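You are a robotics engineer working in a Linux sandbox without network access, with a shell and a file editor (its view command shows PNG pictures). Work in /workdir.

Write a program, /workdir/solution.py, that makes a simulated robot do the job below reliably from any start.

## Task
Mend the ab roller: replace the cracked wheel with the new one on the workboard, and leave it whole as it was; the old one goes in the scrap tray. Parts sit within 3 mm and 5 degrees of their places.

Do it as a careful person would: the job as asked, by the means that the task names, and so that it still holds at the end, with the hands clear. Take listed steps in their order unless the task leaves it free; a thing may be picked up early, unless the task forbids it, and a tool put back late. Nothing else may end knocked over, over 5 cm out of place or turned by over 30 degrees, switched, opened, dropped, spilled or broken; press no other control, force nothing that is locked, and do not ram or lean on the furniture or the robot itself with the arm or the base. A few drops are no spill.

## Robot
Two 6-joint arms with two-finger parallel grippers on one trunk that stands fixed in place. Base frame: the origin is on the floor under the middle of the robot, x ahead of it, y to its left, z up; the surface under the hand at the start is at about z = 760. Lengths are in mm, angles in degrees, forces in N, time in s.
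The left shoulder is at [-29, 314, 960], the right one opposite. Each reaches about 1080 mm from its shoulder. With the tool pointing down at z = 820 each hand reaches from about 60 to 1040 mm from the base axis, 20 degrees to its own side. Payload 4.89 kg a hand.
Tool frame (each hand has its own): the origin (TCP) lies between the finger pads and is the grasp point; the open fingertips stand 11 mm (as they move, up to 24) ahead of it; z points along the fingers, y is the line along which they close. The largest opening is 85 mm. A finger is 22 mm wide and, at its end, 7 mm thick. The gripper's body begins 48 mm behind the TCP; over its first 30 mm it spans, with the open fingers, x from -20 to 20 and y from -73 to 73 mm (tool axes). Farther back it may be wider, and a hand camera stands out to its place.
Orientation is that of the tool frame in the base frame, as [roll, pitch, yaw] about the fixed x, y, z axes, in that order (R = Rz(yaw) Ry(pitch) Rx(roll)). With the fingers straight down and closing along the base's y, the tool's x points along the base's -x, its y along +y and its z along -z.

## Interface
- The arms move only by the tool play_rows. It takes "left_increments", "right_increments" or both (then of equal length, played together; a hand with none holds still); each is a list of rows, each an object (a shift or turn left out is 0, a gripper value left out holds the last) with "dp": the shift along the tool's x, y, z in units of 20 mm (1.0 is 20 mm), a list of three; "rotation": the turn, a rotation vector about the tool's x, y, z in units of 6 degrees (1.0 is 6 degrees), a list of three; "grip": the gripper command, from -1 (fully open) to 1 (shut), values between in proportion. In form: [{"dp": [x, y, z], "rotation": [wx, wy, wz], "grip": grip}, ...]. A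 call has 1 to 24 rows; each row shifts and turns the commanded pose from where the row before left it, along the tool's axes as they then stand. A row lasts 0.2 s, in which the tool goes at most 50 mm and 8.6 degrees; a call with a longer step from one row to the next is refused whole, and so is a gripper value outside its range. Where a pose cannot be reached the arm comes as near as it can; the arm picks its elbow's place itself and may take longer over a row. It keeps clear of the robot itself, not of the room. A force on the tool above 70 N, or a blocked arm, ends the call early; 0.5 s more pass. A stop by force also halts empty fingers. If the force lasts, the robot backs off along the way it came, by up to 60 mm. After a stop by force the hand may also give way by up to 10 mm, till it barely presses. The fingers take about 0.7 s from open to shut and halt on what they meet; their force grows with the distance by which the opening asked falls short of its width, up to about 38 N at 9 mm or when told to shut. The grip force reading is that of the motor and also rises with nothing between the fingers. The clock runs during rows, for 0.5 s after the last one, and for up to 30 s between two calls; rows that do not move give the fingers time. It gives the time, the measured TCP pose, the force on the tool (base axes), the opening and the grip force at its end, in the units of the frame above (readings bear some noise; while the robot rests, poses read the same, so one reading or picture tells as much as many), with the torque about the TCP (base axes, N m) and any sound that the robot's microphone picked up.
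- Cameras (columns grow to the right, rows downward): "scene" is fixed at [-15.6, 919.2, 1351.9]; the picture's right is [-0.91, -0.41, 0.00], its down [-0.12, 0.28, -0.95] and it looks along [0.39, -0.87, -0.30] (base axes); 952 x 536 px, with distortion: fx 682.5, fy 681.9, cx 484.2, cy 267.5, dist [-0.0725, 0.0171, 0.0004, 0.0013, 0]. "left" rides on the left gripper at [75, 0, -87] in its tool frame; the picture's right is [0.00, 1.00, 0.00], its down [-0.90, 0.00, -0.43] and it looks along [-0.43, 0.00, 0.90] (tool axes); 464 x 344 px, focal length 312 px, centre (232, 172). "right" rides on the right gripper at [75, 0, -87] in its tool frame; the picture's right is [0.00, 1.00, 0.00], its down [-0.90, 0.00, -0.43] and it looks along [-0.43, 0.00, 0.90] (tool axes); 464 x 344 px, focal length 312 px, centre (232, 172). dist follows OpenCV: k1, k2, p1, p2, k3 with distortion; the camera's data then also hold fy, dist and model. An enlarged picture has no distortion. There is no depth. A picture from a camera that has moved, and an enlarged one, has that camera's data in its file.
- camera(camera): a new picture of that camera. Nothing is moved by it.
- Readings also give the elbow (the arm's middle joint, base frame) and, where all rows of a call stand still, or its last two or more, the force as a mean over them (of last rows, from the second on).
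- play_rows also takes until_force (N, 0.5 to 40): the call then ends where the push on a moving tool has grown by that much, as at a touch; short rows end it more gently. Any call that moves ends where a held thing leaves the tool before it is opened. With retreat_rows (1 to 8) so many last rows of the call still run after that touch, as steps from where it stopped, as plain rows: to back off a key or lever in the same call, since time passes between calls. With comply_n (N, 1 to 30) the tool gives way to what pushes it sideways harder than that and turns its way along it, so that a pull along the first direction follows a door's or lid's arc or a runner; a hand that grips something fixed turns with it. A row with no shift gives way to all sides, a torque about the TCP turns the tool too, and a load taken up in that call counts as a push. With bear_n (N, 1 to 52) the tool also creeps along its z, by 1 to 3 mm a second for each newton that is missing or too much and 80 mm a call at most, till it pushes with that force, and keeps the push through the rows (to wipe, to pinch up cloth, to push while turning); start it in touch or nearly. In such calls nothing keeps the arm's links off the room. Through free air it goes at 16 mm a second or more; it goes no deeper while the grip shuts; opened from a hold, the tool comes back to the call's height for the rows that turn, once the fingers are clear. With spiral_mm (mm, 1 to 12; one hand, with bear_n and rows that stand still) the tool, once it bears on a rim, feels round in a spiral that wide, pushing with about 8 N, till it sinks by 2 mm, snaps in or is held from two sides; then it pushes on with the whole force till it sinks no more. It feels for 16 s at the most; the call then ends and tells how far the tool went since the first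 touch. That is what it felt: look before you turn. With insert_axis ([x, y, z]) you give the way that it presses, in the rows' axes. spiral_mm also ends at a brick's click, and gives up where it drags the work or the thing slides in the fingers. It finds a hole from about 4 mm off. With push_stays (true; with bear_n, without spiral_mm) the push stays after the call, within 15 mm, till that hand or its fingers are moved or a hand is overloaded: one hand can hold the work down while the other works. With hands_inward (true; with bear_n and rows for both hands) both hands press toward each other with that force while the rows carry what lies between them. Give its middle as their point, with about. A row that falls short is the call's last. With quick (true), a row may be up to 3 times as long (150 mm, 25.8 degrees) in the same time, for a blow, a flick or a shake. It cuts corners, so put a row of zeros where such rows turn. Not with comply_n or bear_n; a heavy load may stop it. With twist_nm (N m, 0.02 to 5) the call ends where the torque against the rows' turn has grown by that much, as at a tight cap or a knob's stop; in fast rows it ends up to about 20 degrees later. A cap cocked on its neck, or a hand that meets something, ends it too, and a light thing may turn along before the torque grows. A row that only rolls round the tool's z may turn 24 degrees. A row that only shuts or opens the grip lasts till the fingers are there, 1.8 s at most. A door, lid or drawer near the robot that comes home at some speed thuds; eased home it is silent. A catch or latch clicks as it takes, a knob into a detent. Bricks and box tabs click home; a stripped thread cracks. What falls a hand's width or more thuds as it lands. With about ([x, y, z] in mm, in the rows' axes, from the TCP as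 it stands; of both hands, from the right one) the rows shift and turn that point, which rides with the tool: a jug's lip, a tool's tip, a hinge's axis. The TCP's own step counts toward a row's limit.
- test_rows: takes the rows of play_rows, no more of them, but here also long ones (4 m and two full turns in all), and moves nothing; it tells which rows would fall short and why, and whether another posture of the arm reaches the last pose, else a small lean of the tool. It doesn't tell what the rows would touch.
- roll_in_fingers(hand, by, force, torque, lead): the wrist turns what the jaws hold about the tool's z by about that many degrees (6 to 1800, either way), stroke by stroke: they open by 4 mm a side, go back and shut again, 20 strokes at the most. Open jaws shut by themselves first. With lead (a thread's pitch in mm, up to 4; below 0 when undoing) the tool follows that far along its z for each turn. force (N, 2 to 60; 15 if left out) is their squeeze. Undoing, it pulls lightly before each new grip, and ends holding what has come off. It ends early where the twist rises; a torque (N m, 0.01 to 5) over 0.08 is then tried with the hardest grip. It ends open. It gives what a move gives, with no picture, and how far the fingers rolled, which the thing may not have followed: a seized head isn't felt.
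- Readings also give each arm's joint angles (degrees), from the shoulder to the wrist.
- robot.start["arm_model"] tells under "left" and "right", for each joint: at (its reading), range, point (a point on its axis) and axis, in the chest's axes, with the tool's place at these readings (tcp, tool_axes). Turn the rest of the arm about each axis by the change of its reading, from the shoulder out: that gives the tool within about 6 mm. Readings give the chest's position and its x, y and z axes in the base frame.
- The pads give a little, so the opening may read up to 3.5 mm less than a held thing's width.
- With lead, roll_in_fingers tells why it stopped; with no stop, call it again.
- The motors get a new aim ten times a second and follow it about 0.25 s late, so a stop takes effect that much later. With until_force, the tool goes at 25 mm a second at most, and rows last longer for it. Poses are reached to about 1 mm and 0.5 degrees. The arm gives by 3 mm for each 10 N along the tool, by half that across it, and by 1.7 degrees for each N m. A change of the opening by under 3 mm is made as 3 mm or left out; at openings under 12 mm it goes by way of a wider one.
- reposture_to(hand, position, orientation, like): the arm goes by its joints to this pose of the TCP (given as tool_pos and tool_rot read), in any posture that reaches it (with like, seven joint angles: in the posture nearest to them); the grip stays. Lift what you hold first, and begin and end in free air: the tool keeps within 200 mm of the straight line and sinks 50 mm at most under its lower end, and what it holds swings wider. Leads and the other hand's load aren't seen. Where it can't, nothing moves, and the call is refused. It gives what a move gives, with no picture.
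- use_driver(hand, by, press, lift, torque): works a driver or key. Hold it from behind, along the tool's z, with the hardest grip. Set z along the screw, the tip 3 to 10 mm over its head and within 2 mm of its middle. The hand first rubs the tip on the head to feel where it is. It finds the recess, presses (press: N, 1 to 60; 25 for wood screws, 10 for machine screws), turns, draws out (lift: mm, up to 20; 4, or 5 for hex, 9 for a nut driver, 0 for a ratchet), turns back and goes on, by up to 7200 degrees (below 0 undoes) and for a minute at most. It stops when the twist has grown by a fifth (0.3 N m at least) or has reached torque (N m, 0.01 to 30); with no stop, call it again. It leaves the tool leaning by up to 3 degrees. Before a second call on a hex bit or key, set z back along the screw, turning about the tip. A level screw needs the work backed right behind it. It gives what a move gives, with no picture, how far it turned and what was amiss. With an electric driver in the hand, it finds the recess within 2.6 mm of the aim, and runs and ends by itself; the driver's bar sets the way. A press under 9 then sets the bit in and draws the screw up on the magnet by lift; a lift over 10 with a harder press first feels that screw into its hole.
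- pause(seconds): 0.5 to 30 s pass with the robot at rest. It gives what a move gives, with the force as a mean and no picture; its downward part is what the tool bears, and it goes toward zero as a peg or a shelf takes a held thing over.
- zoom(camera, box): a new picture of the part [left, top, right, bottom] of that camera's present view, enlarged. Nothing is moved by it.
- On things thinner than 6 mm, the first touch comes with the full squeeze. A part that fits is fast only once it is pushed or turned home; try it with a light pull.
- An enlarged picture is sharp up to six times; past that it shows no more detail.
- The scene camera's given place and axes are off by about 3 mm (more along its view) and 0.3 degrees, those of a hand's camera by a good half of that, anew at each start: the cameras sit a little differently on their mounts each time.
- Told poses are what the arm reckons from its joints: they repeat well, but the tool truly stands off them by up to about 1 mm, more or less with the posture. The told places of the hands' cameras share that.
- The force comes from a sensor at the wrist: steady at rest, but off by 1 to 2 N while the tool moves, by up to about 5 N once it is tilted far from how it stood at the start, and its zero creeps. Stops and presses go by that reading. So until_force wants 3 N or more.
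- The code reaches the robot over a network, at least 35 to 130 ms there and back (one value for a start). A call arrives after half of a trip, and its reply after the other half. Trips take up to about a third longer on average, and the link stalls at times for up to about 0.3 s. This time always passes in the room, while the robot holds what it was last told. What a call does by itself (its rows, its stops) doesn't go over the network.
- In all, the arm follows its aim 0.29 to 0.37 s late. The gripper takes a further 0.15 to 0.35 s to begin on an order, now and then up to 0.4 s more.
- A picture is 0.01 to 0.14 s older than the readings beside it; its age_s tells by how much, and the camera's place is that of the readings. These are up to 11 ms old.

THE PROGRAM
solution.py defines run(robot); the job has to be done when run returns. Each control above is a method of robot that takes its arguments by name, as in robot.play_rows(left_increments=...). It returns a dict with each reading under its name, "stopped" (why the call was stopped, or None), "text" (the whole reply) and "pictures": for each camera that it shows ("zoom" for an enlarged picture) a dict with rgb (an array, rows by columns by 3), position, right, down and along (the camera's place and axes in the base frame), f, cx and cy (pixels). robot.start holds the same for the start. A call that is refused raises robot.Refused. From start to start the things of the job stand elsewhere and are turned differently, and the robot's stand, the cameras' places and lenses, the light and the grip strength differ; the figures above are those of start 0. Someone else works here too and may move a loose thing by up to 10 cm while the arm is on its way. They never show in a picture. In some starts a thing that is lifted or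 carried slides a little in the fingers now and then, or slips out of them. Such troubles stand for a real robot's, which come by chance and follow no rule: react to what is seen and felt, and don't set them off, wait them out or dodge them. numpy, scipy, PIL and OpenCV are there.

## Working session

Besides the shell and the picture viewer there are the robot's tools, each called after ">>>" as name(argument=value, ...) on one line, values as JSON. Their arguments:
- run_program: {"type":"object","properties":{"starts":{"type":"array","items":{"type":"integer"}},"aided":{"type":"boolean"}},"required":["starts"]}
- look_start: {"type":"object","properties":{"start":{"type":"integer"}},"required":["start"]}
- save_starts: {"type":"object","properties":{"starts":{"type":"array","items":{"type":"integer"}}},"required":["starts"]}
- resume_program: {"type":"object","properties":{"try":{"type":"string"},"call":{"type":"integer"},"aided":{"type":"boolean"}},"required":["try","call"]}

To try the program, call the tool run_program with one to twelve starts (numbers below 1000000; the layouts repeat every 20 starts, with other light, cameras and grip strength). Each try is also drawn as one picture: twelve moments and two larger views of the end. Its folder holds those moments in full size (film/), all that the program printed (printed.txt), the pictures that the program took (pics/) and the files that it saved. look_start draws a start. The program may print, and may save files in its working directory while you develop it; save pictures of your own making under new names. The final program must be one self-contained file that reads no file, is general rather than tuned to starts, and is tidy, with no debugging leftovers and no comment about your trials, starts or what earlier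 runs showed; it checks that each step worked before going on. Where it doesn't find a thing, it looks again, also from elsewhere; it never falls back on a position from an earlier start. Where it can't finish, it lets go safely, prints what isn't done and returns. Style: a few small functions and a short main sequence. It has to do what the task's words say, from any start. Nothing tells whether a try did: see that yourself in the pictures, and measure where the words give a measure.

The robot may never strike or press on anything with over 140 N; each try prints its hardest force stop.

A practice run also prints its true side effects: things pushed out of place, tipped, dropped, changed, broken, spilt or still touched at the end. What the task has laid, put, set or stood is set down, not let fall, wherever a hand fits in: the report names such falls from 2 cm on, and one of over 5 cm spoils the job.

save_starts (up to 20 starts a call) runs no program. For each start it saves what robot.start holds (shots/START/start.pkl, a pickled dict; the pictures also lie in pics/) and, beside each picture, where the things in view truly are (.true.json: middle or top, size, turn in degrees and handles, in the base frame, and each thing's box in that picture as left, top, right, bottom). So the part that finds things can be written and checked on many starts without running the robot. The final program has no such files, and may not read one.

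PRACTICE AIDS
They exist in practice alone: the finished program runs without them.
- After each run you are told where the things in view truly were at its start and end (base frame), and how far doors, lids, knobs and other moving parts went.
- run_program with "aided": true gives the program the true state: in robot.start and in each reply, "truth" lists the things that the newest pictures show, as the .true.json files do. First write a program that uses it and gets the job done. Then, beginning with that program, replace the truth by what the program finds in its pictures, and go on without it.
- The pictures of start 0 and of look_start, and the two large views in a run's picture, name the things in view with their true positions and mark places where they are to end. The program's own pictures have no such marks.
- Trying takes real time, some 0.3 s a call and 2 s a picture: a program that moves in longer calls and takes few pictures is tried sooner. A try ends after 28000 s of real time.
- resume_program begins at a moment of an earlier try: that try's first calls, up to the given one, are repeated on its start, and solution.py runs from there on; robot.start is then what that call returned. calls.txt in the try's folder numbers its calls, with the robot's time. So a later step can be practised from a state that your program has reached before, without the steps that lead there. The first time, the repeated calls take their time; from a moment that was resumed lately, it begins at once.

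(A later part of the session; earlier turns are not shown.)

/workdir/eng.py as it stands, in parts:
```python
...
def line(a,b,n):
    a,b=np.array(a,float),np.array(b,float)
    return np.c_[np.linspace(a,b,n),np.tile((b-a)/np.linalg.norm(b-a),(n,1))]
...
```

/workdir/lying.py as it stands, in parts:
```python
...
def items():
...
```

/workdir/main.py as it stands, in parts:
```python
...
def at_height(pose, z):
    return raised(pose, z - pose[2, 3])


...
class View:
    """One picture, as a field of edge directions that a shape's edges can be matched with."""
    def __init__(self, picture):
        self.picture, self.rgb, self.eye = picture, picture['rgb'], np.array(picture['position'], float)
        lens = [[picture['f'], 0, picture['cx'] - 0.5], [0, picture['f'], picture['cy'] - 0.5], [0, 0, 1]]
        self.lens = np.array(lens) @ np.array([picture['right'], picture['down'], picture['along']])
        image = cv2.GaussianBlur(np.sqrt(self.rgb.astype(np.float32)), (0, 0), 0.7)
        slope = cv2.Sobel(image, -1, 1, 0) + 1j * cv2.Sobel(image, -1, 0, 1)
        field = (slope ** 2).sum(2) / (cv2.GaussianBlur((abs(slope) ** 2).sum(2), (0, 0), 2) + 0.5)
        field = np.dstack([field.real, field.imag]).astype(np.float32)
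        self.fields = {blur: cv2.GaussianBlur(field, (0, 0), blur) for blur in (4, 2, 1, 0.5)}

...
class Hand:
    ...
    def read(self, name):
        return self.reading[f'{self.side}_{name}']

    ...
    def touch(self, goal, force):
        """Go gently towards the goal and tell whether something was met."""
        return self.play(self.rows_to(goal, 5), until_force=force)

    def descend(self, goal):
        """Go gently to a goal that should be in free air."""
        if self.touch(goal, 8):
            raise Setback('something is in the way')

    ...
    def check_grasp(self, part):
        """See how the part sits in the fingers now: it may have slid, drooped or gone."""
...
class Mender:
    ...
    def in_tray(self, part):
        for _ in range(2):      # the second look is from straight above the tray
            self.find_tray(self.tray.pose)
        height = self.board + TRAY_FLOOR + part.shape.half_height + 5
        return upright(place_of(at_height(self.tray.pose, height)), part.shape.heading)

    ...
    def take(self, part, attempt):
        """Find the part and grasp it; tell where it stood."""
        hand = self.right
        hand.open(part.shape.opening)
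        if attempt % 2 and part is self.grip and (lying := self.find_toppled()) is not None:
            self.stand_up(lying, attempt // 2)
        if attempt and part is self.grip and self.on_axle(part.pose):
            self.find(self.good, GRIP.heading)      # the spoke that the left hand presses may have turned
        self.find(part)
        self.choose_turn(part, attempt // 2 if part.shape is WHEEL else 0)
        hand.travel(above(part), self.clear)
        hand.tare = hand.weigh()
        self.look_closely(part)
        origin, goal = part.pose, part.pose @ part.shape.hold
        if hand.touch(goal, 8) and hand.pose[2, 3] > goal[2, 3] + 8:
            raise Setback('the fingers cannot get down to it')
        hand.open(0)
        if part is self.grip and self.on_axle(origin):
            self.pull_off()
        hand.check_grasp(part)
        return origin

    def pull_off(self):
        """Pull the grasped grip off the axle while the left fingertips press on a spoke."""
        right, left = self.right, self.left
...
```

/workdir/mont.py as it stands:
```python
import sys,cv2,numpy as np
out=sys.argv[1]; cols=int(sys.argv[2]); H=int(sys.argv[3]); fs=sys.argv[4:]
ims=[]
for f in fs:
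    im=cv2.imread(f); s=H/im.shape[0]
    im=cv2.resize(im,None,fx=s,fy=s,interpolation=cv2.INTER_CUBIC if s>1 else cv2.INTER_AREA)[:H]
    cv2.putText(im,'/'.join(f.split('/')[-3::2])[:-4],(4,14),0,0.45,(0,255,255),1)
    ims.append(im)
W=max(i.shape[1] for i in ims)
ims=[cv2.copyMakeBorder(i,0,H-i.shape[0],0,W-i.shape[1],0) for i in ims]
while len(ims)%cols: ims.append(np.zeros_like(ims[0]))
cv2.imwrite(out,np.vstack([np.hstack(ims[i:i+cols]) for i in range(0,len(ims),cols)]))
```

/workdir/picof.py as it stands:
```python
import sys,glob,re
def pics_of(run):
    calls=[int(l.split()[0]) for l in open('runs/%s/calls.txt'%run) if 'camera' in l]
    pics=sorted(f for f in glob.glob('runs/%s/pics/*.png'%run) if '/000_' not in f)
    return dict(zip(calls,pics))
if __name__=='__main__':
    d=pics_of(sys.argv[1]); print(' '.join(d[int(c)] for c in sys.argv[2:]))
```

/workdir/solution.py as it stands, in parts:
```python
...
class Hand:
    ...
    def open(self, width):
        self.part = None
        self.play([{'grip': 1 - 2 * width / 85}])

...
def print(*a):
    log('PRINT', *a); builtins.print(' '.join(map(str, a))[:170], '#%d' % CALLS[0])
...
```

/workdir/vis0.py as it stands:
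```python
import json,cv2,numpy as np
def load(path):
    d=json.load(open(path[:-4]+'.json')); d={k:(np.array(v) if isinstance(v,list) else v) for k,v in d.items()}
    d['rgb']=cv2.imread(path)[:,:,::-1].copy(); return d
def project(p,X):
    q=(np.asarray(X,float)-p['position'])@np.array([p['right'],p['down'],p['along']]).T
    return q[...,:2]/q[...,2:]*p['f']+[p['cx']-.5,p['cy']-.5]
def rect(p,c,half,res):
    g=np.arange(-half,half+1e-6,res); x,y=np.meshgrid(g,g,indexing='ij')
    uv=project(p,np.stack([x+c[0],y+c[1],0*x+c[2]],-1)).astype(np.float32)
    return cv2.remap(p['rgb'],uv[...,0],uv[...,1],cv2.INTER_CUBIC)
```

View /workdir/runs/026_start69/film.png

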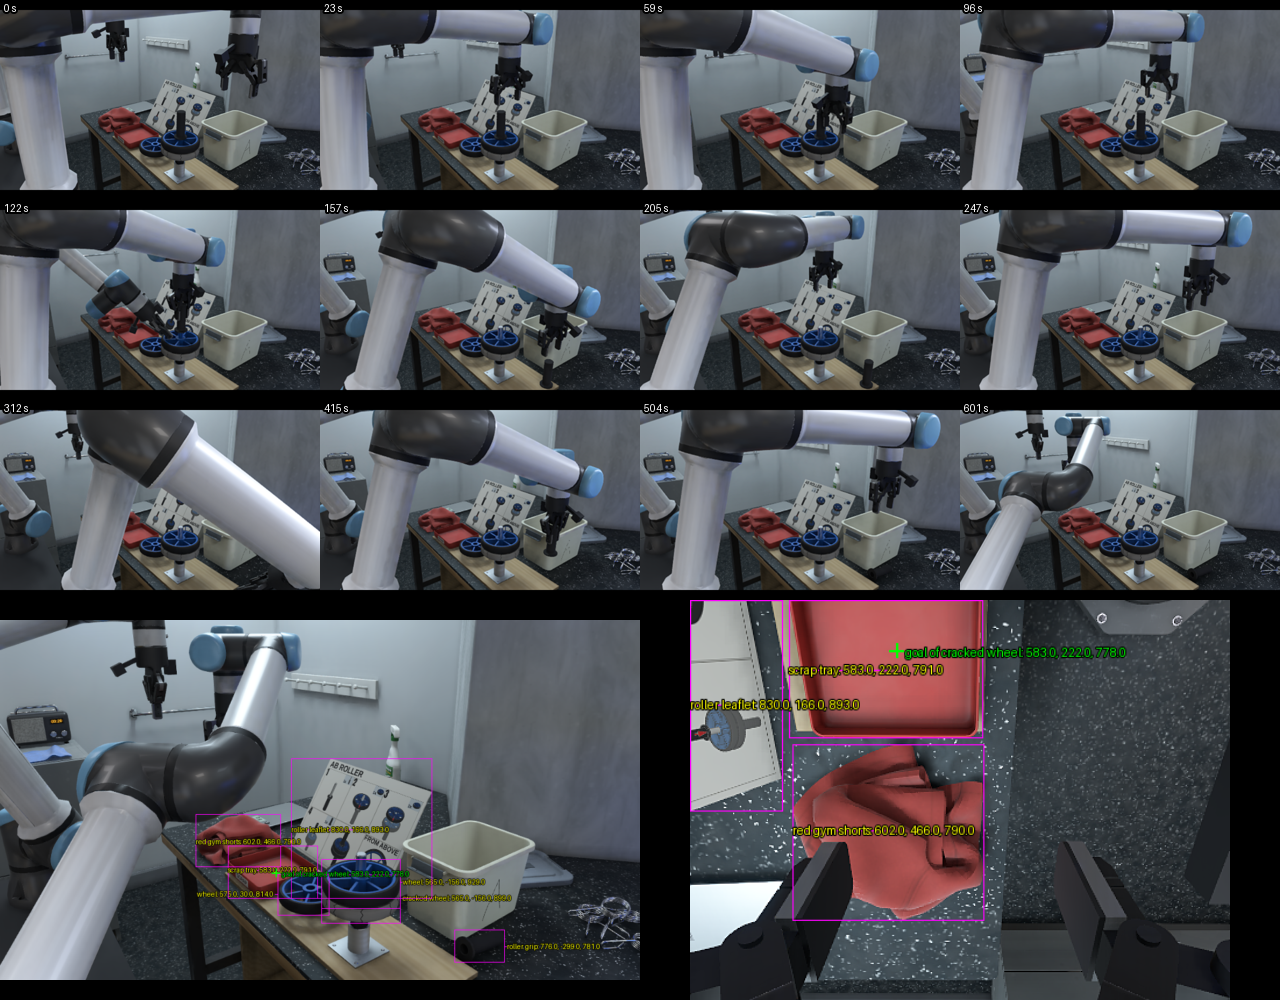

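```bash
cd /workdir && cp main_v5.py solution.py; grep -h "HELD\|MOVED" runs/026_*/log.txt | cut -c1-150 | head -60; python - <<'E'
import json,glob,numpy as np
for s in range(20):
    T={}
    for f in glob.glob(f'/workdir/shots/{s}/pics/*.true.json'):
        for t in json.load(open(f))['things']: T[t['name']]=t
    g=np.array(T['roller grip']['centre'])
    print(s,g[:2],{k:(np.array(v.get('centre',v.get('top')))[:2]-g[:2]).round().astype(int).tolist() for k,v in T.items() if k not in('roller grip','wheel','cracked wheel','roller axle','grey latch tongue','scrap')})
E
```

```text
   MOVED A-marked box front latch [-2. -1.  0.]
   MOVED A-marked box [-2.  2.  0.]
   MOVED roller axle [ 1. -1. -1.]
   MOVED A-marked box front latch [ 8. -2.  0.]
   MOVED A-marked box [8. 0. 0.]
   HELD [(array([ -0., -18.,  -8.]), 95)]
   HELD [(array([ -0.,  12., -20.]), 0)]
   HELD [(array([  1., -23.,  -8.]), 95)]
   HELD [(array([  1.,  10., -13.]), 1)]
   HELD [(array([-0., -2., -8.]), 95)]
   HELD [(array([  0.,  10., -12.]), 1)]
   HELD [(array([-0., -1., -8.]), 95)]
   HELD [(array([ -1.,  12., -15.]), 2)]
   HELD [(array([-1.,  2., -1.]), 103)]
   HELD [(array([ -0.,  11., -19.]), 0)]
   MOVED A-marked box front latch [-2. -5.  0.]
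   MOVED A-marked box [-2. -1.  0.]
0 [ 465. -355.] {'A-marked box front latch': [168, -18]}
1 [ 615. -305.] {'A-marked box front latch': [168, -18]}
2 [ 565. -205.] {}
3 [ 465. -205.] {'A-marked box front latch': [168, -18], 'scrap tray': [18, 377]}
4 [ 565. -305.] {}
5 [ 565. -305.] {'A-marked box front latch': [168, -19]}
6 [ 465. -255.] {'A-marked box front latch': [168, -18]}
7 [ 465. -305.] {'A-marked box front latch': [168, -19]}
8 [ 515. -355.] {'A-marked box front latch': [168, -18]}
9 [ 565. -155.] {}
10 [ 665. -255.] {'scrap tray': [18, 377]}
11 [ 565. -255.] {'A-marked box front latch': [168, -18], 'scrap tray': [18, 377]}
12 [ 615. -205.] {'A-marked box front latch': [168, -18]}
13 [ 615. -305.] {'scrap tray': [18, 377]}
14 [ 565. -205.] {'A-marked box front latch': [168, -19], 'scrap tray': [18, 377], 'workboard': [30, 140]}
15 [ 615. -205.] {'scrap tray': [18, 377]}
16 [ 615. -255.] {'A-marked box front latch': [168, -19], 'scrap tray': [18, 377]}
17 [ 465. -155.] {'A-marked box front latch': [168, -19]}
18 [ 465. -155.] {'A-marked box front latch': [168, -18], 'scrap tray': [18, 377], 'workboard': [30, 140], 'roller leaflet': [298, 332]}
19 [ 565. -255.] {'A-marked box front latch': [168, -19]}
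```

```bash
cd /workdir && cat > t31.py <<'E'
import sys,json,glob
from main import *
from vis0 import load
from picof import pics_of
run,ax=sys.argv[1],np.array(sys.argv[2:4],float)
X,Y=np.mgrid[600:-250:-1,500:-800:-1]
acc=np.zeros(X.shape+(3,));W=np.zeros(X.shape)
for c,f in pics_of(run).items():
    p=load(f)
    if p['position'][2]<1170 or 'scene' in f: continue
    v=View(p); pts=np.c_[X.ravel()+ax[0],Y.ravel()+ax[1],np.full(X.size,765)]
    q=(pts-v.eye)@v.lens.T; u,w=(q[:,:2]/q[:,2:]).T.reshape(2,*X.shape).astype(np.float32)
    ok=(u>0)&(u<463)&(w>0)&(w<200)&(q[:,2].reshape(X.shape)>0)
    wt=ok/(50+np.hypot(X+ax[0]-v.eye[0],Y+ax[1]-v.eye[1]))
    im=cv2.remap(v.rgb,u,w,cv2.INTER_LINEAR); b=wt>W; acc[b]=im[b]; W[b]=wt[b]
im=np.uint8(acc).copy()
for x in range(-200,600,100): cv2.line(im,(0,600-x),(1300,600-x),(0,255,0),1); cv2.putText(im,str(x),(3,600-x-3),0,.45,(255,255,0))
for y in range(-700,500,100): cv2.line(im,(500-y,0),(500-y,850),(0,255,0),1); cv2.putText(im,str(y),(500-y+3,14),0,.45,(255,255,0))
cv2.imwrite('pics/map.png',im[...,::-1])
E
python t31.py 026_start69 565 -155
```

```text
(no output)
```

View /workdir/pics/map.png

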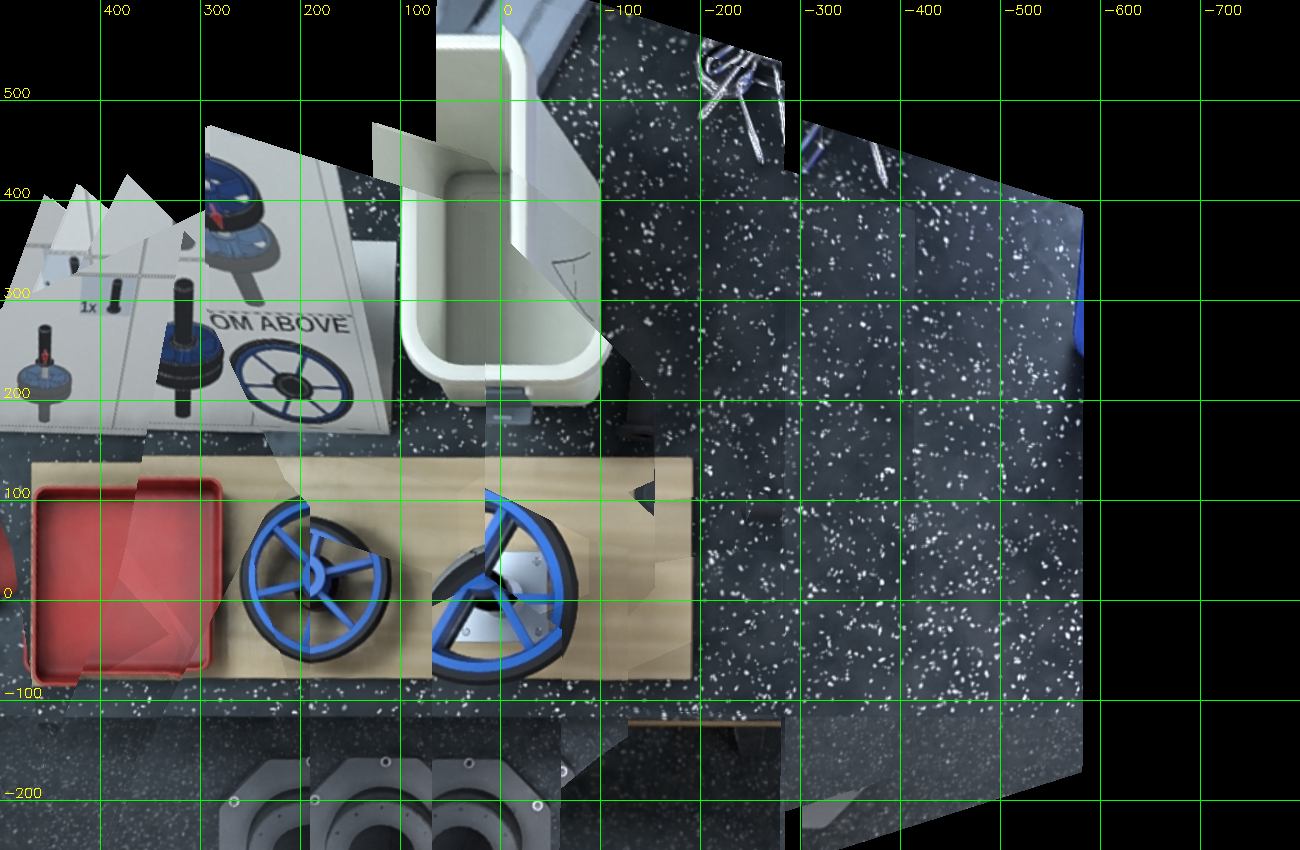

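```bash
cd /workdir && cp main.py main_v6.py && cp main.py solution.py && python -c "import ast;ast.parse(open('solution.py').read())" && awk 'length>120' solution.py | wc -l
```

```text
0
```

>>> run_program(starts=[120,121,122,123,124,125,126,127,128,129])

```text
start 120: the program ran to its end; ended at 497 s after 234 calls; force stops 0; side effects: none; picture: runs/027_start120/film.png
truly, at the start (base frame, mm): wheel middle [475.0, -170.0, 814.0], turned -76.0 degrees; wheel middle [465.0, -355.0, 929.0], turned -90.0 degrees; roller grip middle [465.0, -355.0, 998.0], turned -90.0 degrees; cracked wheel middle [465.0, -355.0, 899.0], turned -90.0 degrees; scrap top [483.0, 22.0, 778.0], turned -90.0 degrees; A-marked box front latch middle [633.0, -374.0, 911.0], turned to 165.0 degrees (shut 0.0, open 165.0); grey latch tongue middle [623.0, -374.0, 904.0], turned to 0.0 degrees (shut 0.0, open 20.0); roller axle middle [465.0, -355.0, 883.0], turned -90.0 degrees
truly, at the end (base frame, mm): wheel middle [464.0, -356.0, 899.0], turned -90.0 degrees; wheel middle [465.0, -356.0, 929.0], turned -90.0 degrees; roller grip middle [464.0, -356.0, 998.0], turned -90.0 degrees; cracked wheel middle [484.0, 22.0, 793.0], turned -90.0 degrees; scrap top [483.0, 22.0, 778.0], turned -90.0 degrees; A-marked box front latch middle [633.0, -374.0, 911.0], turned to 165.0 degrees (shut 0.0, open 165.0); grey latch tongue middle [623.0, -374.0, 904.0], turned to 0.0 degrees (shut 0.0, open 20.0); roller axle middle [464.0, -356.0, 883.0], turned -89.0 degrees
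truly, parts that move: A-marked box front latch turns from 0 (shut) to 165 (open) degrees: 165 at the start, 165 to 165 on the way, 165 at the end; grey latch tongue turns from 0 (shut) to 20 (open) degrees: 0 at the start, 0 to 0 on the way, 0 at the end; collar grip turns from 0 (shut) to 40 (open) degrees: -0 at the start, -0 to -0 on the way, -0 at the end; collar grip turns from 0 (shut) to 40 (open) degrees: -0 at the start, -0 to -0 on the way, -0 at the end; collar grip turns from 0 (shut) to 40 (open) degrees: -0 at the start, -0 to -0 on the way, -0 at the end; collar grip turns from 0 (shut) to 40 (open) degrees: -0 at the start, -0 to -0 on the way, -0 at the end; kitchen scale tare button slides from 0 (shut) to 2 (open) mm: -0 at the start, -0 to -0 on the way, -0 at the end
Setback with the good wheel: it slipped out of the fingers
The ab roller is mended.

start 121: the program ran to its end; ended at 442 s after 219 calls; force stops 0; side effects: none; picture: runs/027_start121/film.png
truly, at the start (base frame, mm): wheel middle [625.0, -120.0, 814.0], turned -76.0 degrees; wheel middle [615.0, -305.0, 929.0], turned -90.0 degrees; roller grip middle [615.0, -305.0, 998.0], turned -90.0 degrees; cracked wheel middle [615.0, -305.0, 899.0], turned -90.0 degrees; scrap top [633.0, 72.0, 778.0], turned -90.0 degrees; roller axle middle [615.0, -305.0, 883.0], turned -90.0 degrees
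truly, at the end (base frame, mm): wheel middle [614.0, -305.0, 899.0], turned -90.0 degrees; wheel middle [615.0, -306.0, 929.0], turned -90.0 degrees; roller grip middle [615.0, -306.0, 998.0], turned -90.0 degrees; cracked wheel middle [633.0, 72.0, 793.0], turned -90.0 degrees; scrap top [633.0, 72.0, 778.0], turned -90.0 degrees; A-marked box front latch middle [783.0, -323.0, 911.0], turned to 165.0 degrees (shut 0.0, open 165.0); grey latch tongue middle [773.0, -323.0, 904.0], turned to 0.0 degrees (shut 0.0, open 20.0); roller axle middle [615.0, -306.0, 883.0], turned -91.0 degrees
truly, parts that move: A-marked box front latch turns from 0 (shut) to 165 (open) degrees: 165 at the start, 165 to 165 on the way, 165 at the end; grey latch tongue turns from 0 (shut) to 20 (open) degrees: 0 at the start, 0 to 0 on the way, 0 at the end; collar grip turns from 0 (shut) to 40 (open) degrees: -0 at the start, -0 to -0 on the way, -0 at the end; collar grip turns from 0 (shut) to 40 (open) degrees: -0 at the start, -0 to -0 on the way, -0 at the end; collar grip turns from 0 (shut) to 40 (open) degrees: -0 at the start, -0 to -0 on the way, -0 at the end; collar grip turns from 0 (shut) to 40 (open) degrees: -0 at the start, -0 to -0 on the way, -0 at the end
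The ab roller is mended.

start 122: the program ran to its end; ended at 466 s after 221 calls; force stops 0; side effects: none; picture: runs/027_start122/film.png
truly, at the start (base frame, mm): wheel middle [575.0, -20.0, 814.0], turned -76.0 degrees; wheel middle [565.0, -205.0, 929.0], turned -90.0 degrees; roller grip middle [565.0, -205.0, 998.0], turned -90.0 degrees; cracked wheel middle [565.0, -205.0, 899.0], turned -90.0 degrees; scrap top [583.0, 172.0, 778.0], turned -90.0 degrees; A-marked box front latch middle [733.0, -224.0, 911.0], turned to 165.0 degrees (shut 0.0, open 165.0); grey latch tongue middle [723.0, -224.0, 904.0], turned to 0.0 degrees (shut 0.0, open 20.0); roller axle middle [565.0, -205.0, 883.0], turned -90.0 degrees; scrap tray middle [583.0, 172.0, 791.0], turned -90.0 degrees
truly, at the end (base frame, mm): wheel middle [565.0, -206.0, 899.0], turned -90.0 degrees; wheel middle [564.0, -206.0, 929.0], turned -90.0 degrees; roller grip middle [565.0, -206.0, 998.0], turned -90.0 degrees; cracked wheel middle [582.0, 173.0, 793.0], turned -90.0 degrees; scrap top [583.0, 172.0, 778.0], turned -90.0 degrees; A-marked box front latch middle [733.0, -224.0, 911.0], turned to 165.0 degrees (shut 0.0, open 165.0); grey latch tongue middle [723.0, -224.0, 904.0], turned to 0.0 degrees (shut 0.0, open 20.0); roller axle middle [565.0, -206.0, 883.0], turned -89.0 degrees
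truly, parts that move: A-marked box front latch turns from 0 (shut) to 165 (open) degrees: 165 at the start, 165 to 165 on the way, 165 at the end; grey latch tongue turns from 0 (shut) to 20 (open) degrees: 0 at the start, 0 to 0 on the way, 0 at the end; grey latch tongue turns from 0 (shut) to 20 (open) degrees: 0 at the start, 0 to 0 on the way, 0 at the end; grey latch tongue turns from 0 (shut) to 20 (open) degrees: 0 at the start, 0 to 0 on the way, 0 at the end; collar grip turns from 0 (shut) to 40 (open) degrees: -0 at the start, -0 to -0 on the way, -0 at the end; collar grip turns from 0 (shut) to 40 (open) degrees: -0 at the start, -0 to -0 on the way, -0 at the end; collar grip turns from 0 (shut) to 40 (open) degrees: -0 at the start, -0 to -0 on the way, -0 at the end; collar grip turns from 0 (shut) to 40 (open) degrees: -0 at the start, -0 to -0 on the way, -0 at the end
The ab roller is mended.

start 123: the program ran to its end; ended at 452 s after 219 calls; force stops 0; side effects: none; picture: runs/027_start123/film.png
truly, at the start (base frame, mm): wheel middle [475.0, -20.0, 814.0], turned -76.0 degrees; wheel middle [465.0, -205.0, 929.0], turned -90.0 degrees; roller grip middle [465.0, -205.0, 998.0], turned -90.0 degrees; cracked wheel middle [465.0, -205.0, 899.0], turned -90.0 degrees; scrap top [483.0, 172.0, 778.0], turned -90.0 degrees; A-marked box front latch middle [633.0, -223.0, 911.0], turned to 165.0 degrees (shut 0.0, open 165.0); grey latch tongue middle [623.0, -223.0, 904.0], turned to 0.0 degrees (shut 0.0, open 20.0); roller axle middle [465.0, -205.0, 883.0], turned -90.0 degrees
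truly, at the end (base frame, mm): wheel middle [466.0, -205.0, 899.0], turned -90.0 degrees; wheel middle [465.0, -206.0, 929.0], turned -90.0 degrees; roller grip middle [465.0, -206.0, 998.0], turned -90.0 degrees; cracked wheel middle [481.0, 172.0, 793.0], turned -90.0 degrees; scrap top [483.0, 172.0, 778.0], turned -90.0 degrees; A-marked box front latch middle [633.0, -223.0, 911.0], turned to 165.0 degrees (shut 0.0, open 165.0); grey latch tongue middle [623.0, -223.0, 904.0], turned to 0.0 degrees (shut 0.0, open 20.0); roller axle middle [465.0, -206.0, 883.0], turned -90.0 degrees; red gym shorts middle [502.0, 416.0, 790.0], its own corners (two of the hem, then the upper outer ends) [[458.0, 304.0, 785.0], [431.0, 418.0, 761.0], [578.0, 452.0, 762.0], [478.0, 282.0, 767.0]], the middle of its top edge [625.0, 382.0, 776.0], 19% lying open
truly, parts that move: A-marked box front latch turns from 0 (shut) to 165 (open) degrees: 165 at the start, 165 to 165 on the way, 165 at the end; grey latch tongue turns from 0 (shut) to 20 (open) degrees: 0 at the start, 0 to 0 on the way, 0 at the end; kitchen scale tare button slides from 0 (shut) to 2 (open) mm: -0 at the start, -0 to -0 on the way, -0 at the end
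The ab roller is mended.

start 124: the program ran to its end; ended at 453 s after 220 calls; force stops 0; side effects: none; picture: runs/027_start124/film.png
truly, at the start (base frame, mm): wheel middle [575.0, -120.0, 814.0], turned -76.0 degrees; wheel middle [565.0, -305.0, 929.0], turned -90.0 degrees; roller grip middle [565.0, -305.0, 998.0], turned -90.0 degrees; cracked wheel middle [565.0, -305.0, 899.0], turned -90.0 degrees; scrap top [583.0, 72.0, 778.0], turned -90.0 degrees; roller axle middle [565.0, -305.0, 883.0], turned -90.0 degrees; scrap tray middle [583.0, 72.0, 791.0], turned -90.0 degrees; A-marked box front latch middle [733.0, -323.0, 911.0], turned to 165.0 degrees (shut 0.0, open 165.0); grey latch tongue middle [723.0, -323.0, 904.0], turned to 0.0 degrees (shut 0.0, open 20.0)
truly, at the end (base frame, mm): wheel middle [565.0, -305.0, 899.0], turned -90.0 degrees; wheel middle [565.0, -306.0, 929.0], turned -90.0 degrees; roller grip middle [565.0, -306.0, 998.0], turned -90.0 degrees; cracked wheel middle [583.0, 72.0, 793.0], turned -90.0 degrees; scrap top [583.0, 72.0, 778.0], turned -90.0 degrees; A-marked box front latch middle [733.0, -323.0, 911.0], turned to 165.0 degrees (shut 0.0, open 165.0); grey latch tongue middle [723.0, -323.0, 904.0], turned to 0.0 degrees (shut 0.0, open 20.0); roller axle middle [565.0, -306.0, 883.0], turned -91.0 degrees
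truly, parts that move: A-marked box front latch turns from 0 (shut) to 165 (open) degrees: 165 at the start, 165 to 165 on the way, 165 at the end; grey latch tongue turns from 0 (shut) to 20 (open) degrees: 0 at the start, 0 to 0 on the way, 0 at the end; kitchen scale tare button slides from 0 (shut) to 2 (open) mm: -0 at the start, -0 to -0 on the way, -0 at the end
The ab roller is mended.

start 125: the program ran to its end; ended at 443 s after 217 calls; force stops 0; side effects: none; picture: runs/027_start125/film.png
truly, at the start (base frame, mm): wheel middle [575.0, -120.0, 814.0], turned -76.0 degrees; wheel middle [565.0, -305.0, 929.0], turned -90.0 degrees; roller grip middle [565.0, -305.0, 998.0], turned -90.0 degrees; cracked wheel middle [565.0, -305.0, 899.0], turned -90.0 degrees; scrap top [583.0, 72.0, 778.0], turned -90.0 degrees; roller axle middle [565.0, -305.0, 883.0], turned -90.0 degrees; A-marked box front latch middle [733.0, -324.0, 911.0], turned to 165.0 degrees (shut 0.0, open 165.0); grey latch tongue middle [723.0, -324.0, 904.0], turned to 0.0 degrees (shut 0.0, open 20.0)
truly, at the end (base frame, mm): wheel middle [565.0, -305.0, 899.0], turned -90.0 degrees; wheel middle [566.0, -305.0, 929.0], turned -90.0 degrees; roller grip middle [566.0, -305.0, 998.0], turned -90.0 degrees; cracked wheel middle [582.0, 70.0, 793.0], turned -90.0 degrees; scrap top [583.0, 72.0, 778.0], turned -90.0 degrees; A-marked box front latch middle [733.0, -324.0, 911.0], turned to 165.0 degrees (shut 0.0, open 165.0); grey latch tongue middle [723.0, -324.0, 904.0], turned to 0.0 degrees (shut 0.0, open 20.0); roller axle middle [566.0, -305.0, 883.0], turned -91.0 degrees
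truly, parts that move: A-marked box front latch turns from 0 (shut) to 165 (open) degrees: 165 at the start, 165 to 165 on the way, 165 at the end; grey latch tongue turns from 0 (shut) to 20 (open) degrees: 0 at the start, 0 to 0 on the way, 0 at the end; collar grip turns from 0 (shut) to 40 (open) degrees: -0 at the start, -0 to -0 on the way, -0 at the end; collar grip turns from 0 (shut) to 40 (open) degrees: -0 at the start, -0 to -0 on the way, -0 at the end; collar grip turns from 0 (shut) to 40 (open) degrees: -0 at the start, -0 to -0 on the way, -0 at the end
The ab roller is mended.

start 126: the program ran to its end; ended at 500 s after 252 calls; force stops 0; side effects: none; picture: runs/027_start126/film.png
truly, at the start (base frame, mm): wheel middle [475.0, -70.0, 814.0], turned -76.0 degrees; wheel middle [465.0, -255.0, 929.0], turned -90.0 degrees; roller grip middle [465.0, -255.0, 998.0], turned -90.0 degrees; cracked wheel middle [465.0, -255.0, 899.0], turned -90.0 degrees; scrap top [483.0, 122.0, 778.0], turned -90.0 degrees; A-marked box front latch middle [633.0, -273.0, 911.0], turned to 165.0 degrees (shut 0.0, open 165.0); grey latch tongue middle [623.0, -273.0, 904.0], turned to 0.0 degrees (shut 0.0, open 20.0); roller axle middle [465.0, -255.0, 883.0], turned -90.0 degrees; scrap tray middle [483.0, 122.0, 791.0], turned -90.0 degrees; workboard middle [495.0, -115.0, 798.0], turned -90.0 degrees; A-marked box middle [774.0, -273.0, 848.0], turned 0.0 degrees; roller leaflet middle [755.0, 105.0, 893.0], turned -89.0 degrees
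truly, at the end (base frame, mm): wheel middle [464.0, -256.0, 899.0], turned -90.0 degrees; wheel middle [465.0, -255.0, 929.0], turned -90.0 degrees; roller grip middle [464.0, -255.0, 998.0], turned -90.0 degrees; cracked wheel middle [482.0, 122.0, 793.0], turned -90.0 degrees; scrap top [483.0, 122.0, 778.0], turned -90.0 degrees; A-marked box front latch middle [633.0, -273.0, 911.0], turned to 165.0 degrees (shut 0.0, open 165.0); grey latch tongue middle [623.0, -273.0, 904.0], turned to 0.0 degrees (shut 0.0, open 20.0); roller axle middle [464.0, -255.0, 883.0], turned -90.0 degrees; red gym shorts middle [502.0, 366.0, 790.0], its own corners (two of the hem, then the upper outer ends) [[458.0, 254.0, 785.0], [431.0, 368.0, 761.0], [578.0, 402.0, 762.0], [478.0, 232.0, 767.0]], the middle of its top edge [625.0, 332.0, 776.0], 19% lying open
truly, parts that move: A-marked box front latch turns from 0 (shut) to 165 (open) degrees: 165 at the start, 165 to 165 on the way, 165 at the end; grey latch tongue turns from 0 (shut) to 20 (open) degrees: 0 at the start, 0 to 0 on the way, 0 at the end; kitchen scale tare button slides from 0 (shut) to 2 (open) mm: -0 at the start, -0 to -0 on the way, -0 at the end
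Setback with the cracked wheel: it binds on the axle
The ab roller is mended.

start 127: the program ran to its end; ended at 494 s after 236 calls; force stops 0; side effects: none; picture: runs/027_start127/film.png
truly, at the start (base frame, mm): wheel middle [475.0, -120.0, 814.0], turned -76.0 degrees; wheel middle [465.0, -305.0, 929.0], turned -90.0 degrees; roller grip middle [465.0, -305.0, 998.0], turned -90.0 degrees; cracked wheel middle [465.0, -305.0, 899.0], turned -90.0 degrees; scrap top [483.0, 72.0, 778.0], turned -90.0 degrees; A-marked box front latch middle [633.0, -324.0, 911.0], turned to 165.0 degrees (shut 0.0, open 165.0); grey latch tongue middle [623.0, -324.0, 904.0], turned to 0.0 degrees (shut 0.0, open 20.0); roller axle middle [465.0, -305.0, 883.0], turned -90.0 degrees
truly, at the end (base frame, mm): wheel middle [464.0, -305.0, 899.0], turned -90.0 degrees; wheel middle [465.0, -306.0, 929.0], turned -90.0 degrees; roller grip middle [464.0, -305.0, 998.0], turned -90.0 degrees; cracked wheel middle [482.0, 72.0, 793.0], turned -90.0 degrees; scrap top [483.0, 72.0, 778.0], turned -90.0 degrees; A-marked box front latch middle [633.0, -324.0, 911.0], turned to 165.0 degrees (shut 0.0, open 165.0); grey latch tongue middle [623.0, -324.0, 904.0], turned to 0.0 degrees (shut 0.0, open 20.0); roller axle middle [464.0, -305.0, 883.0], turned -90.0 degrees
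truly, parts that move: A-marked box front latch turns from 0 (shut) to 165 (open) degrees: 165 at the start, 165 to 165 on the way, 165 at the end; grey latch tongue turns from 0 (shut) to 20 (open) degrees: 0 at the start, 0 to 0 on the way, 0 at the end; kitchen scale tare button slides from 0 (shut) to 2 (open) mm: -0 at the start, -0 to -0 on the way, -0 at the end
Setback with the good wheel: it slipped out of the fingers
The ab roller is mended.

start 128: the program ran to its end; ended at 441 s after 219 calls; force stops 0; side effects: none; picture: runs/027_start128/film.png
truly, at the start (base frame, mm): wheel middle [525.0, -170.0, 814.0], turned -76.0 degrees; wheel middle [515.0, -355.0, 929.0], turned -90.0 degrees; roller grip middle [515.0, -355.0, 998.0], turned -90.0 degrees; cracked wheel middle [515.0, -355.0, 899.0], turned -90.0 degrees; scrap top [533.0, 22.0, 778.0], turned -90.0 degrees; roller axle middle [515.0, -355.0, 883.0], turned -90.0 degrees; grey latch tongue middle [673.0, -374.0, 904.0], turned to 0.0 degrees (shut 0.0, open 20.0); A-marked box front latch middle [683.0, -374.0, 911.0], turned to 165.0 degrees (shut 0.0, open 165.0)
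truly, at the end (base frame, mm): wheel middle [515.0, -355.0, 899.0], turned -90.0 degrees; wheel middle [516.0, -356.0, 929.0], turned -90.0 degrees; roller grip middle [515.0, -355.0, 998.0], turned -90.0 degrees; cracked wheel middle [533.0, 21.0, 793.0], turned -90.0 degrees; scrap top [533.0, 22.0, 778.0], turned -90.0 degrees; A-marked box front latch middle [683.0, -374.0, 911.0], turned to 165.0 degrees (shut 0.0, open 165.0); grey latch tongue middle [673.0, -374.0, 904.0], turned to 0.0 degrees (shut 0.0, open 20.0); roller axle middle [515.0, -355.0, 883.0], turned -89.0 degrees
truly, parts that move: grey latch tongue turns from 0 (shut) to 20 (open) degrees: 0 at the start, 0 to 0 on the way, 0 at the end; A-marked box front latch turns from 0 (shut) to 165 (open) degrees: 165 at the start, 165 to 165 on the way, 165 at the end; kitchen scale tare button slides from 0 (shut) to 2 (open) mm: -0 at the start, -0 to -0 on the way, -0 at the end
The ab roller is mended.

start 129: the program ran to its end; ended at 758 s after 376 calls; force stops 0; side effects: none; picture: runs/027_start129/film.png
truly, at the start (base frame, mm): wheel middle [575.0, 30.0, 814.0], turned -76.0 degrees; wheel middle [565.0, -155.0, 929.0], turned -90.0 degrees; roller grip middle [565.0, -155.0, 998.0], turned -90.0 degrees; cracked wheel middle [565.0, -155.0, 899.0], turned -90.0 degrees; scrap top [583.0, 222.0, 778.0], turned -90.0 degrees; roller axle middle [565.0, -155.0, 883.0], turned -90.0 degrees; A-marked box front latch middle [733.0, -174.0, 911.0], turned to 165.0 degrees (shut 0.0, open 165.0); grey latch tongue middle [723.0, -174.0, 904.0], turned to 0.0 degrees (shut 0.0, open 20.0); scrap tray middle [583.0, 222.0, 791.0], turned -90.0 degrees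; roller leaflet middle [830.0, 166.0, 893.0], turned -92.0 degrees
truly, at the end (base frame, mm): wheel middle [565.0, -156.0, 899.0], turned -90.0 degrees; wheel middle [565.0, -155.0, 929.0], turned -150.0 degrees; roller grip middle [565.0, -156.0, 998.0], turned -87.0 degrees; cracked wheel middle [582.0, 222.0, 793.0], turned -90.0 degrees; scrap top [583.0, 222.0, 778.0], turned -90.0 degrees; A-marked box front latch middle [733.0, -174.0, 911.0], turned to 165.0 degrees (shut 0.0, open 165.0); grey latch tongue middle [723.0, -174.0, 904.0], turned to 0.0 degrees (shut 0.0, open 20.0); roller axle middle [565.0, -156.0, 883.0], turned -91.0 degrees
truly, parts that move: A-marked box front latch turns from 0 (shut) to 165 (open) degrees: 165 at the start, 165 to 165 on the way, 165 at the end; grey latch tongue turns from 0 (shut) to 20 (open) degrees: 0 at the start, 0 to 0 on the way, 0 at the end; grey latch tongue turns from 0 (shut) to 20 (open) degrees: 0 at the start, 0 to 0 on the way, 0 at the end; grey latch tongue turns from 0 (shut) to 20 (open) degrees: 0 at the start, 0 to 0 on the way, 0 at the end; collar grip turns from 0 (shut) to 40 (open) degrees: -0 at the start, -0 to -0 on the way, -0 at the end; collar grip turns from 0 (shut) to 40 (open) degrees: -0 at the start, -0 to -0 on the way, -0 at the end; kitchen scale tare button slides from 0 (shut) to 2 (open) mm: -0 at the start, -0 to -0 on the way, -0 at the end; collar grip turns from 0 (shut) to 40 (open) degrees: -0 at the start, -0 to -0 on the way, -0 at the end
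Setback with the grip: something is in the way
Setback with the good wheel: it slipped out of the fingers
Setback with the good wheel: it is not where it was
Setback with the grip: it slipped out of the fingers
The ab roller is mended.
```

View /workdir/runs/027_start129/film.png

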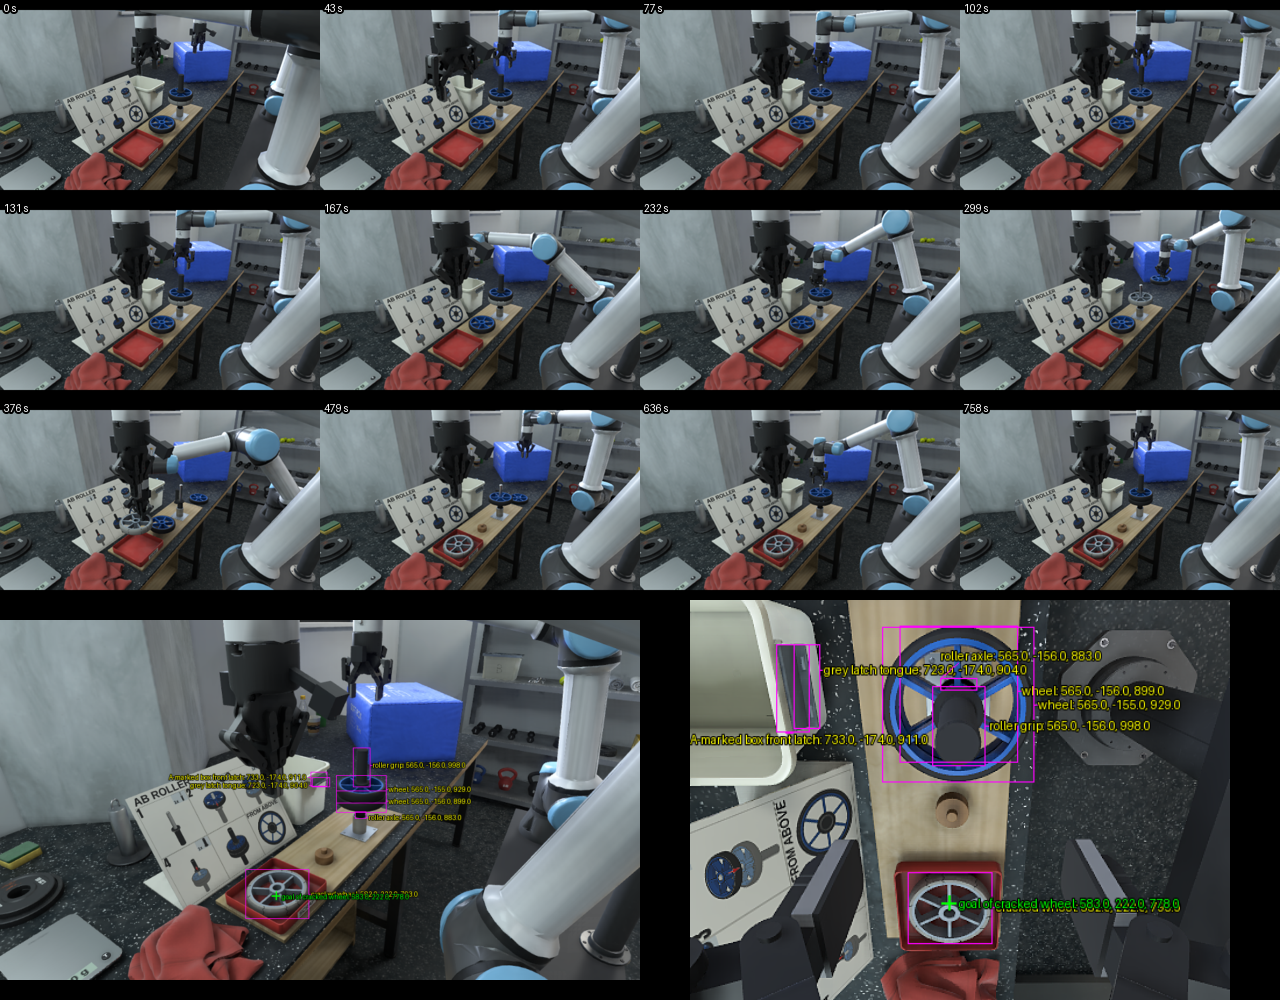

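```bash
cd /workdir && head -c 1500 runs/027_start129/calls.txt; echo; grep -n -i "stop" runs/027_start129/calls.txt | cut -c1-200 | head -20; ls runs/027_start129
```

```text
1 1.6 s play_rows
2 3.8 s play_rows
3 4.7 s play_rows
4 7.8 s play_rows
5 7.9 s camera
6 10.3 s camera
7 13.6 s play_rows
8 13.7 s camera
9 18.0 s play_rows
10 18.0 s camera
11 36.0 s play_rows
12 36.1 s camera
13 37.4 s play_rows
14 42.6 s play_rows
15 42.7 s camera
16 44.5 s play_rows
17 45.8 s play_rows
18 46.8 s play_rows
19 46.8 s camera
20 51.2 s play_rows
21 53.4 s play_rows
22 55.1 s play_rows
23 58.6 s play_rows
24 60.4 s play_rows
25 62.3 s play_rows
26 65.7 s play_rows
27 67.0 s play_rows
28 68.3 s play_rows
29 71.8 s play_rows
30 71.9 s camera
31 73.3 s play_rows
32 74.7 s play_rows
33 75.8 s play_rows
34 77.1 s play_rows
35 78.3 s play_rows
36 79.6 s play_rows
37 79.6 s camera
38 82.6 s play_rows
39 82.7 s camera
40 88.6 s play_rows
41 93.0 s play_rows
42 96.5 s play_rows
43 96.6 s camera
44 99.7 s play_rows
45 99.7 s camera
46 102.2 s play_rows
47 102.2 s camera
48 103.6 s play_rows
49 106.7 s play_rows
50 106.7 s camera
51 110.2 s play_rows
52 111.6 s play_rows
53 112.9 s play_rows
54 114.2 s play_rows
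55 115.6 s play_rows
56 116.9 s play_rows
57 118.2 s play_rows
58 119.5 s play_rows
59 120.9 s play_rows
60 122.3 s play_rows
61 124.0 s play_rows
62 125.7 s play_rows
63 128.4 s play_rows
64 128.5 s camera
65 129.5 s play_rows
66 130.4 s play_rows
67 131.3 s play_rows
68 133.3 s play_rows
69 133.3 s camera
70 136.0 s play_rows
71 136.0 s camera
72 139.2 s play_rows
73 139.3 s camera
74 143.1 s play_rows
75 146.0 s play_rows
76 146.0 s camera
77 149.1 s play_rows
calls.txt
film
film.png
pics
printed.txt
solution.py
```

```bash
cd /workdir && python mont.py pics/m.png 4 344 $(python picof.py 027_start129 37 39 43 45) && python - <<'E'
import json
from picof import pics_of
P=pics_of('027_start129')
for c in (37,39,43,45,47,50): print(c,json.load(open(P[c][:-4]+'.json'))['position'])
E
```

```text
37 [564.1, -230.2, 1187.0]
39 [669.6, -385.1, 1187.5]
43 [670.4, -384.9, 1186.7]
45 [565.6, -228.5, 1243.7]
47 [564.2, -230.1, 1212.3]
50 [565.2, -228.6, 1160.6]
```

View /workdir/pics/m.png

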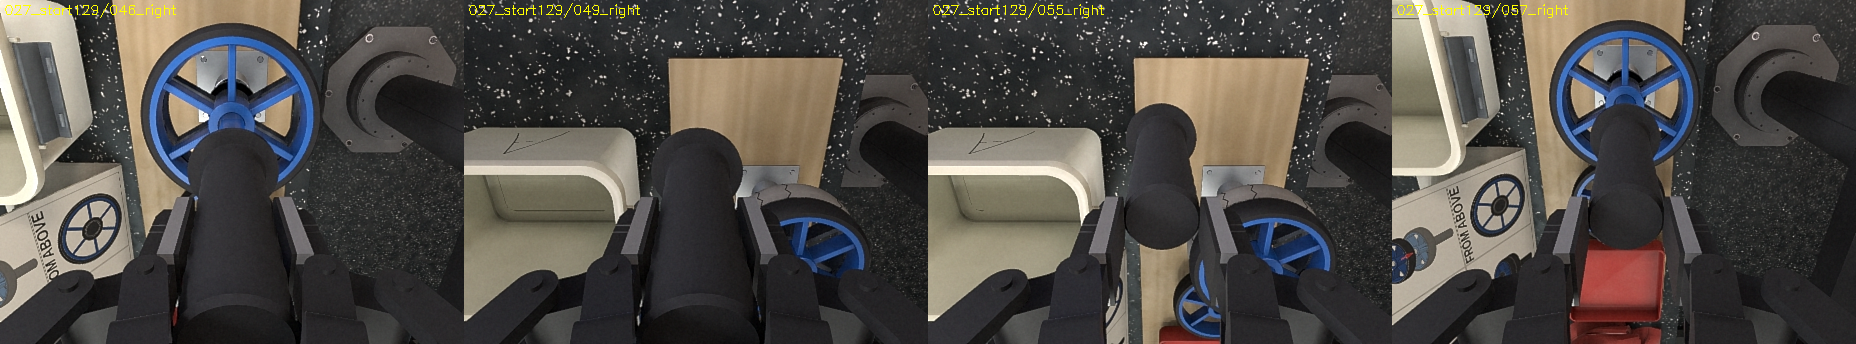

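```bash
cd /workdir && python - <<'E'
s=open('main.py').read()
a='''        for _ in range(2):
            hand.check_grasp(part)
            hand.descend(at_height(target, entry) @ inv(hand.grasp))
'''
b='''        hand.check_grasp(part)
        hand.touch(at_height(target, entry) @ inv(hand.grasp), 8)       # if it slides meanwhile, it arrives early
        hand.check_grasp(part)
        hand.descend(at_height(target, entry) @ inv(hand.grasp))
'''
assert s.count(a)==1; open('main.py','w').write(s.replace(a,b))
E
cp main.py solution.py; awk 'length>120' solution.py | wc -l
```

```text
0
```

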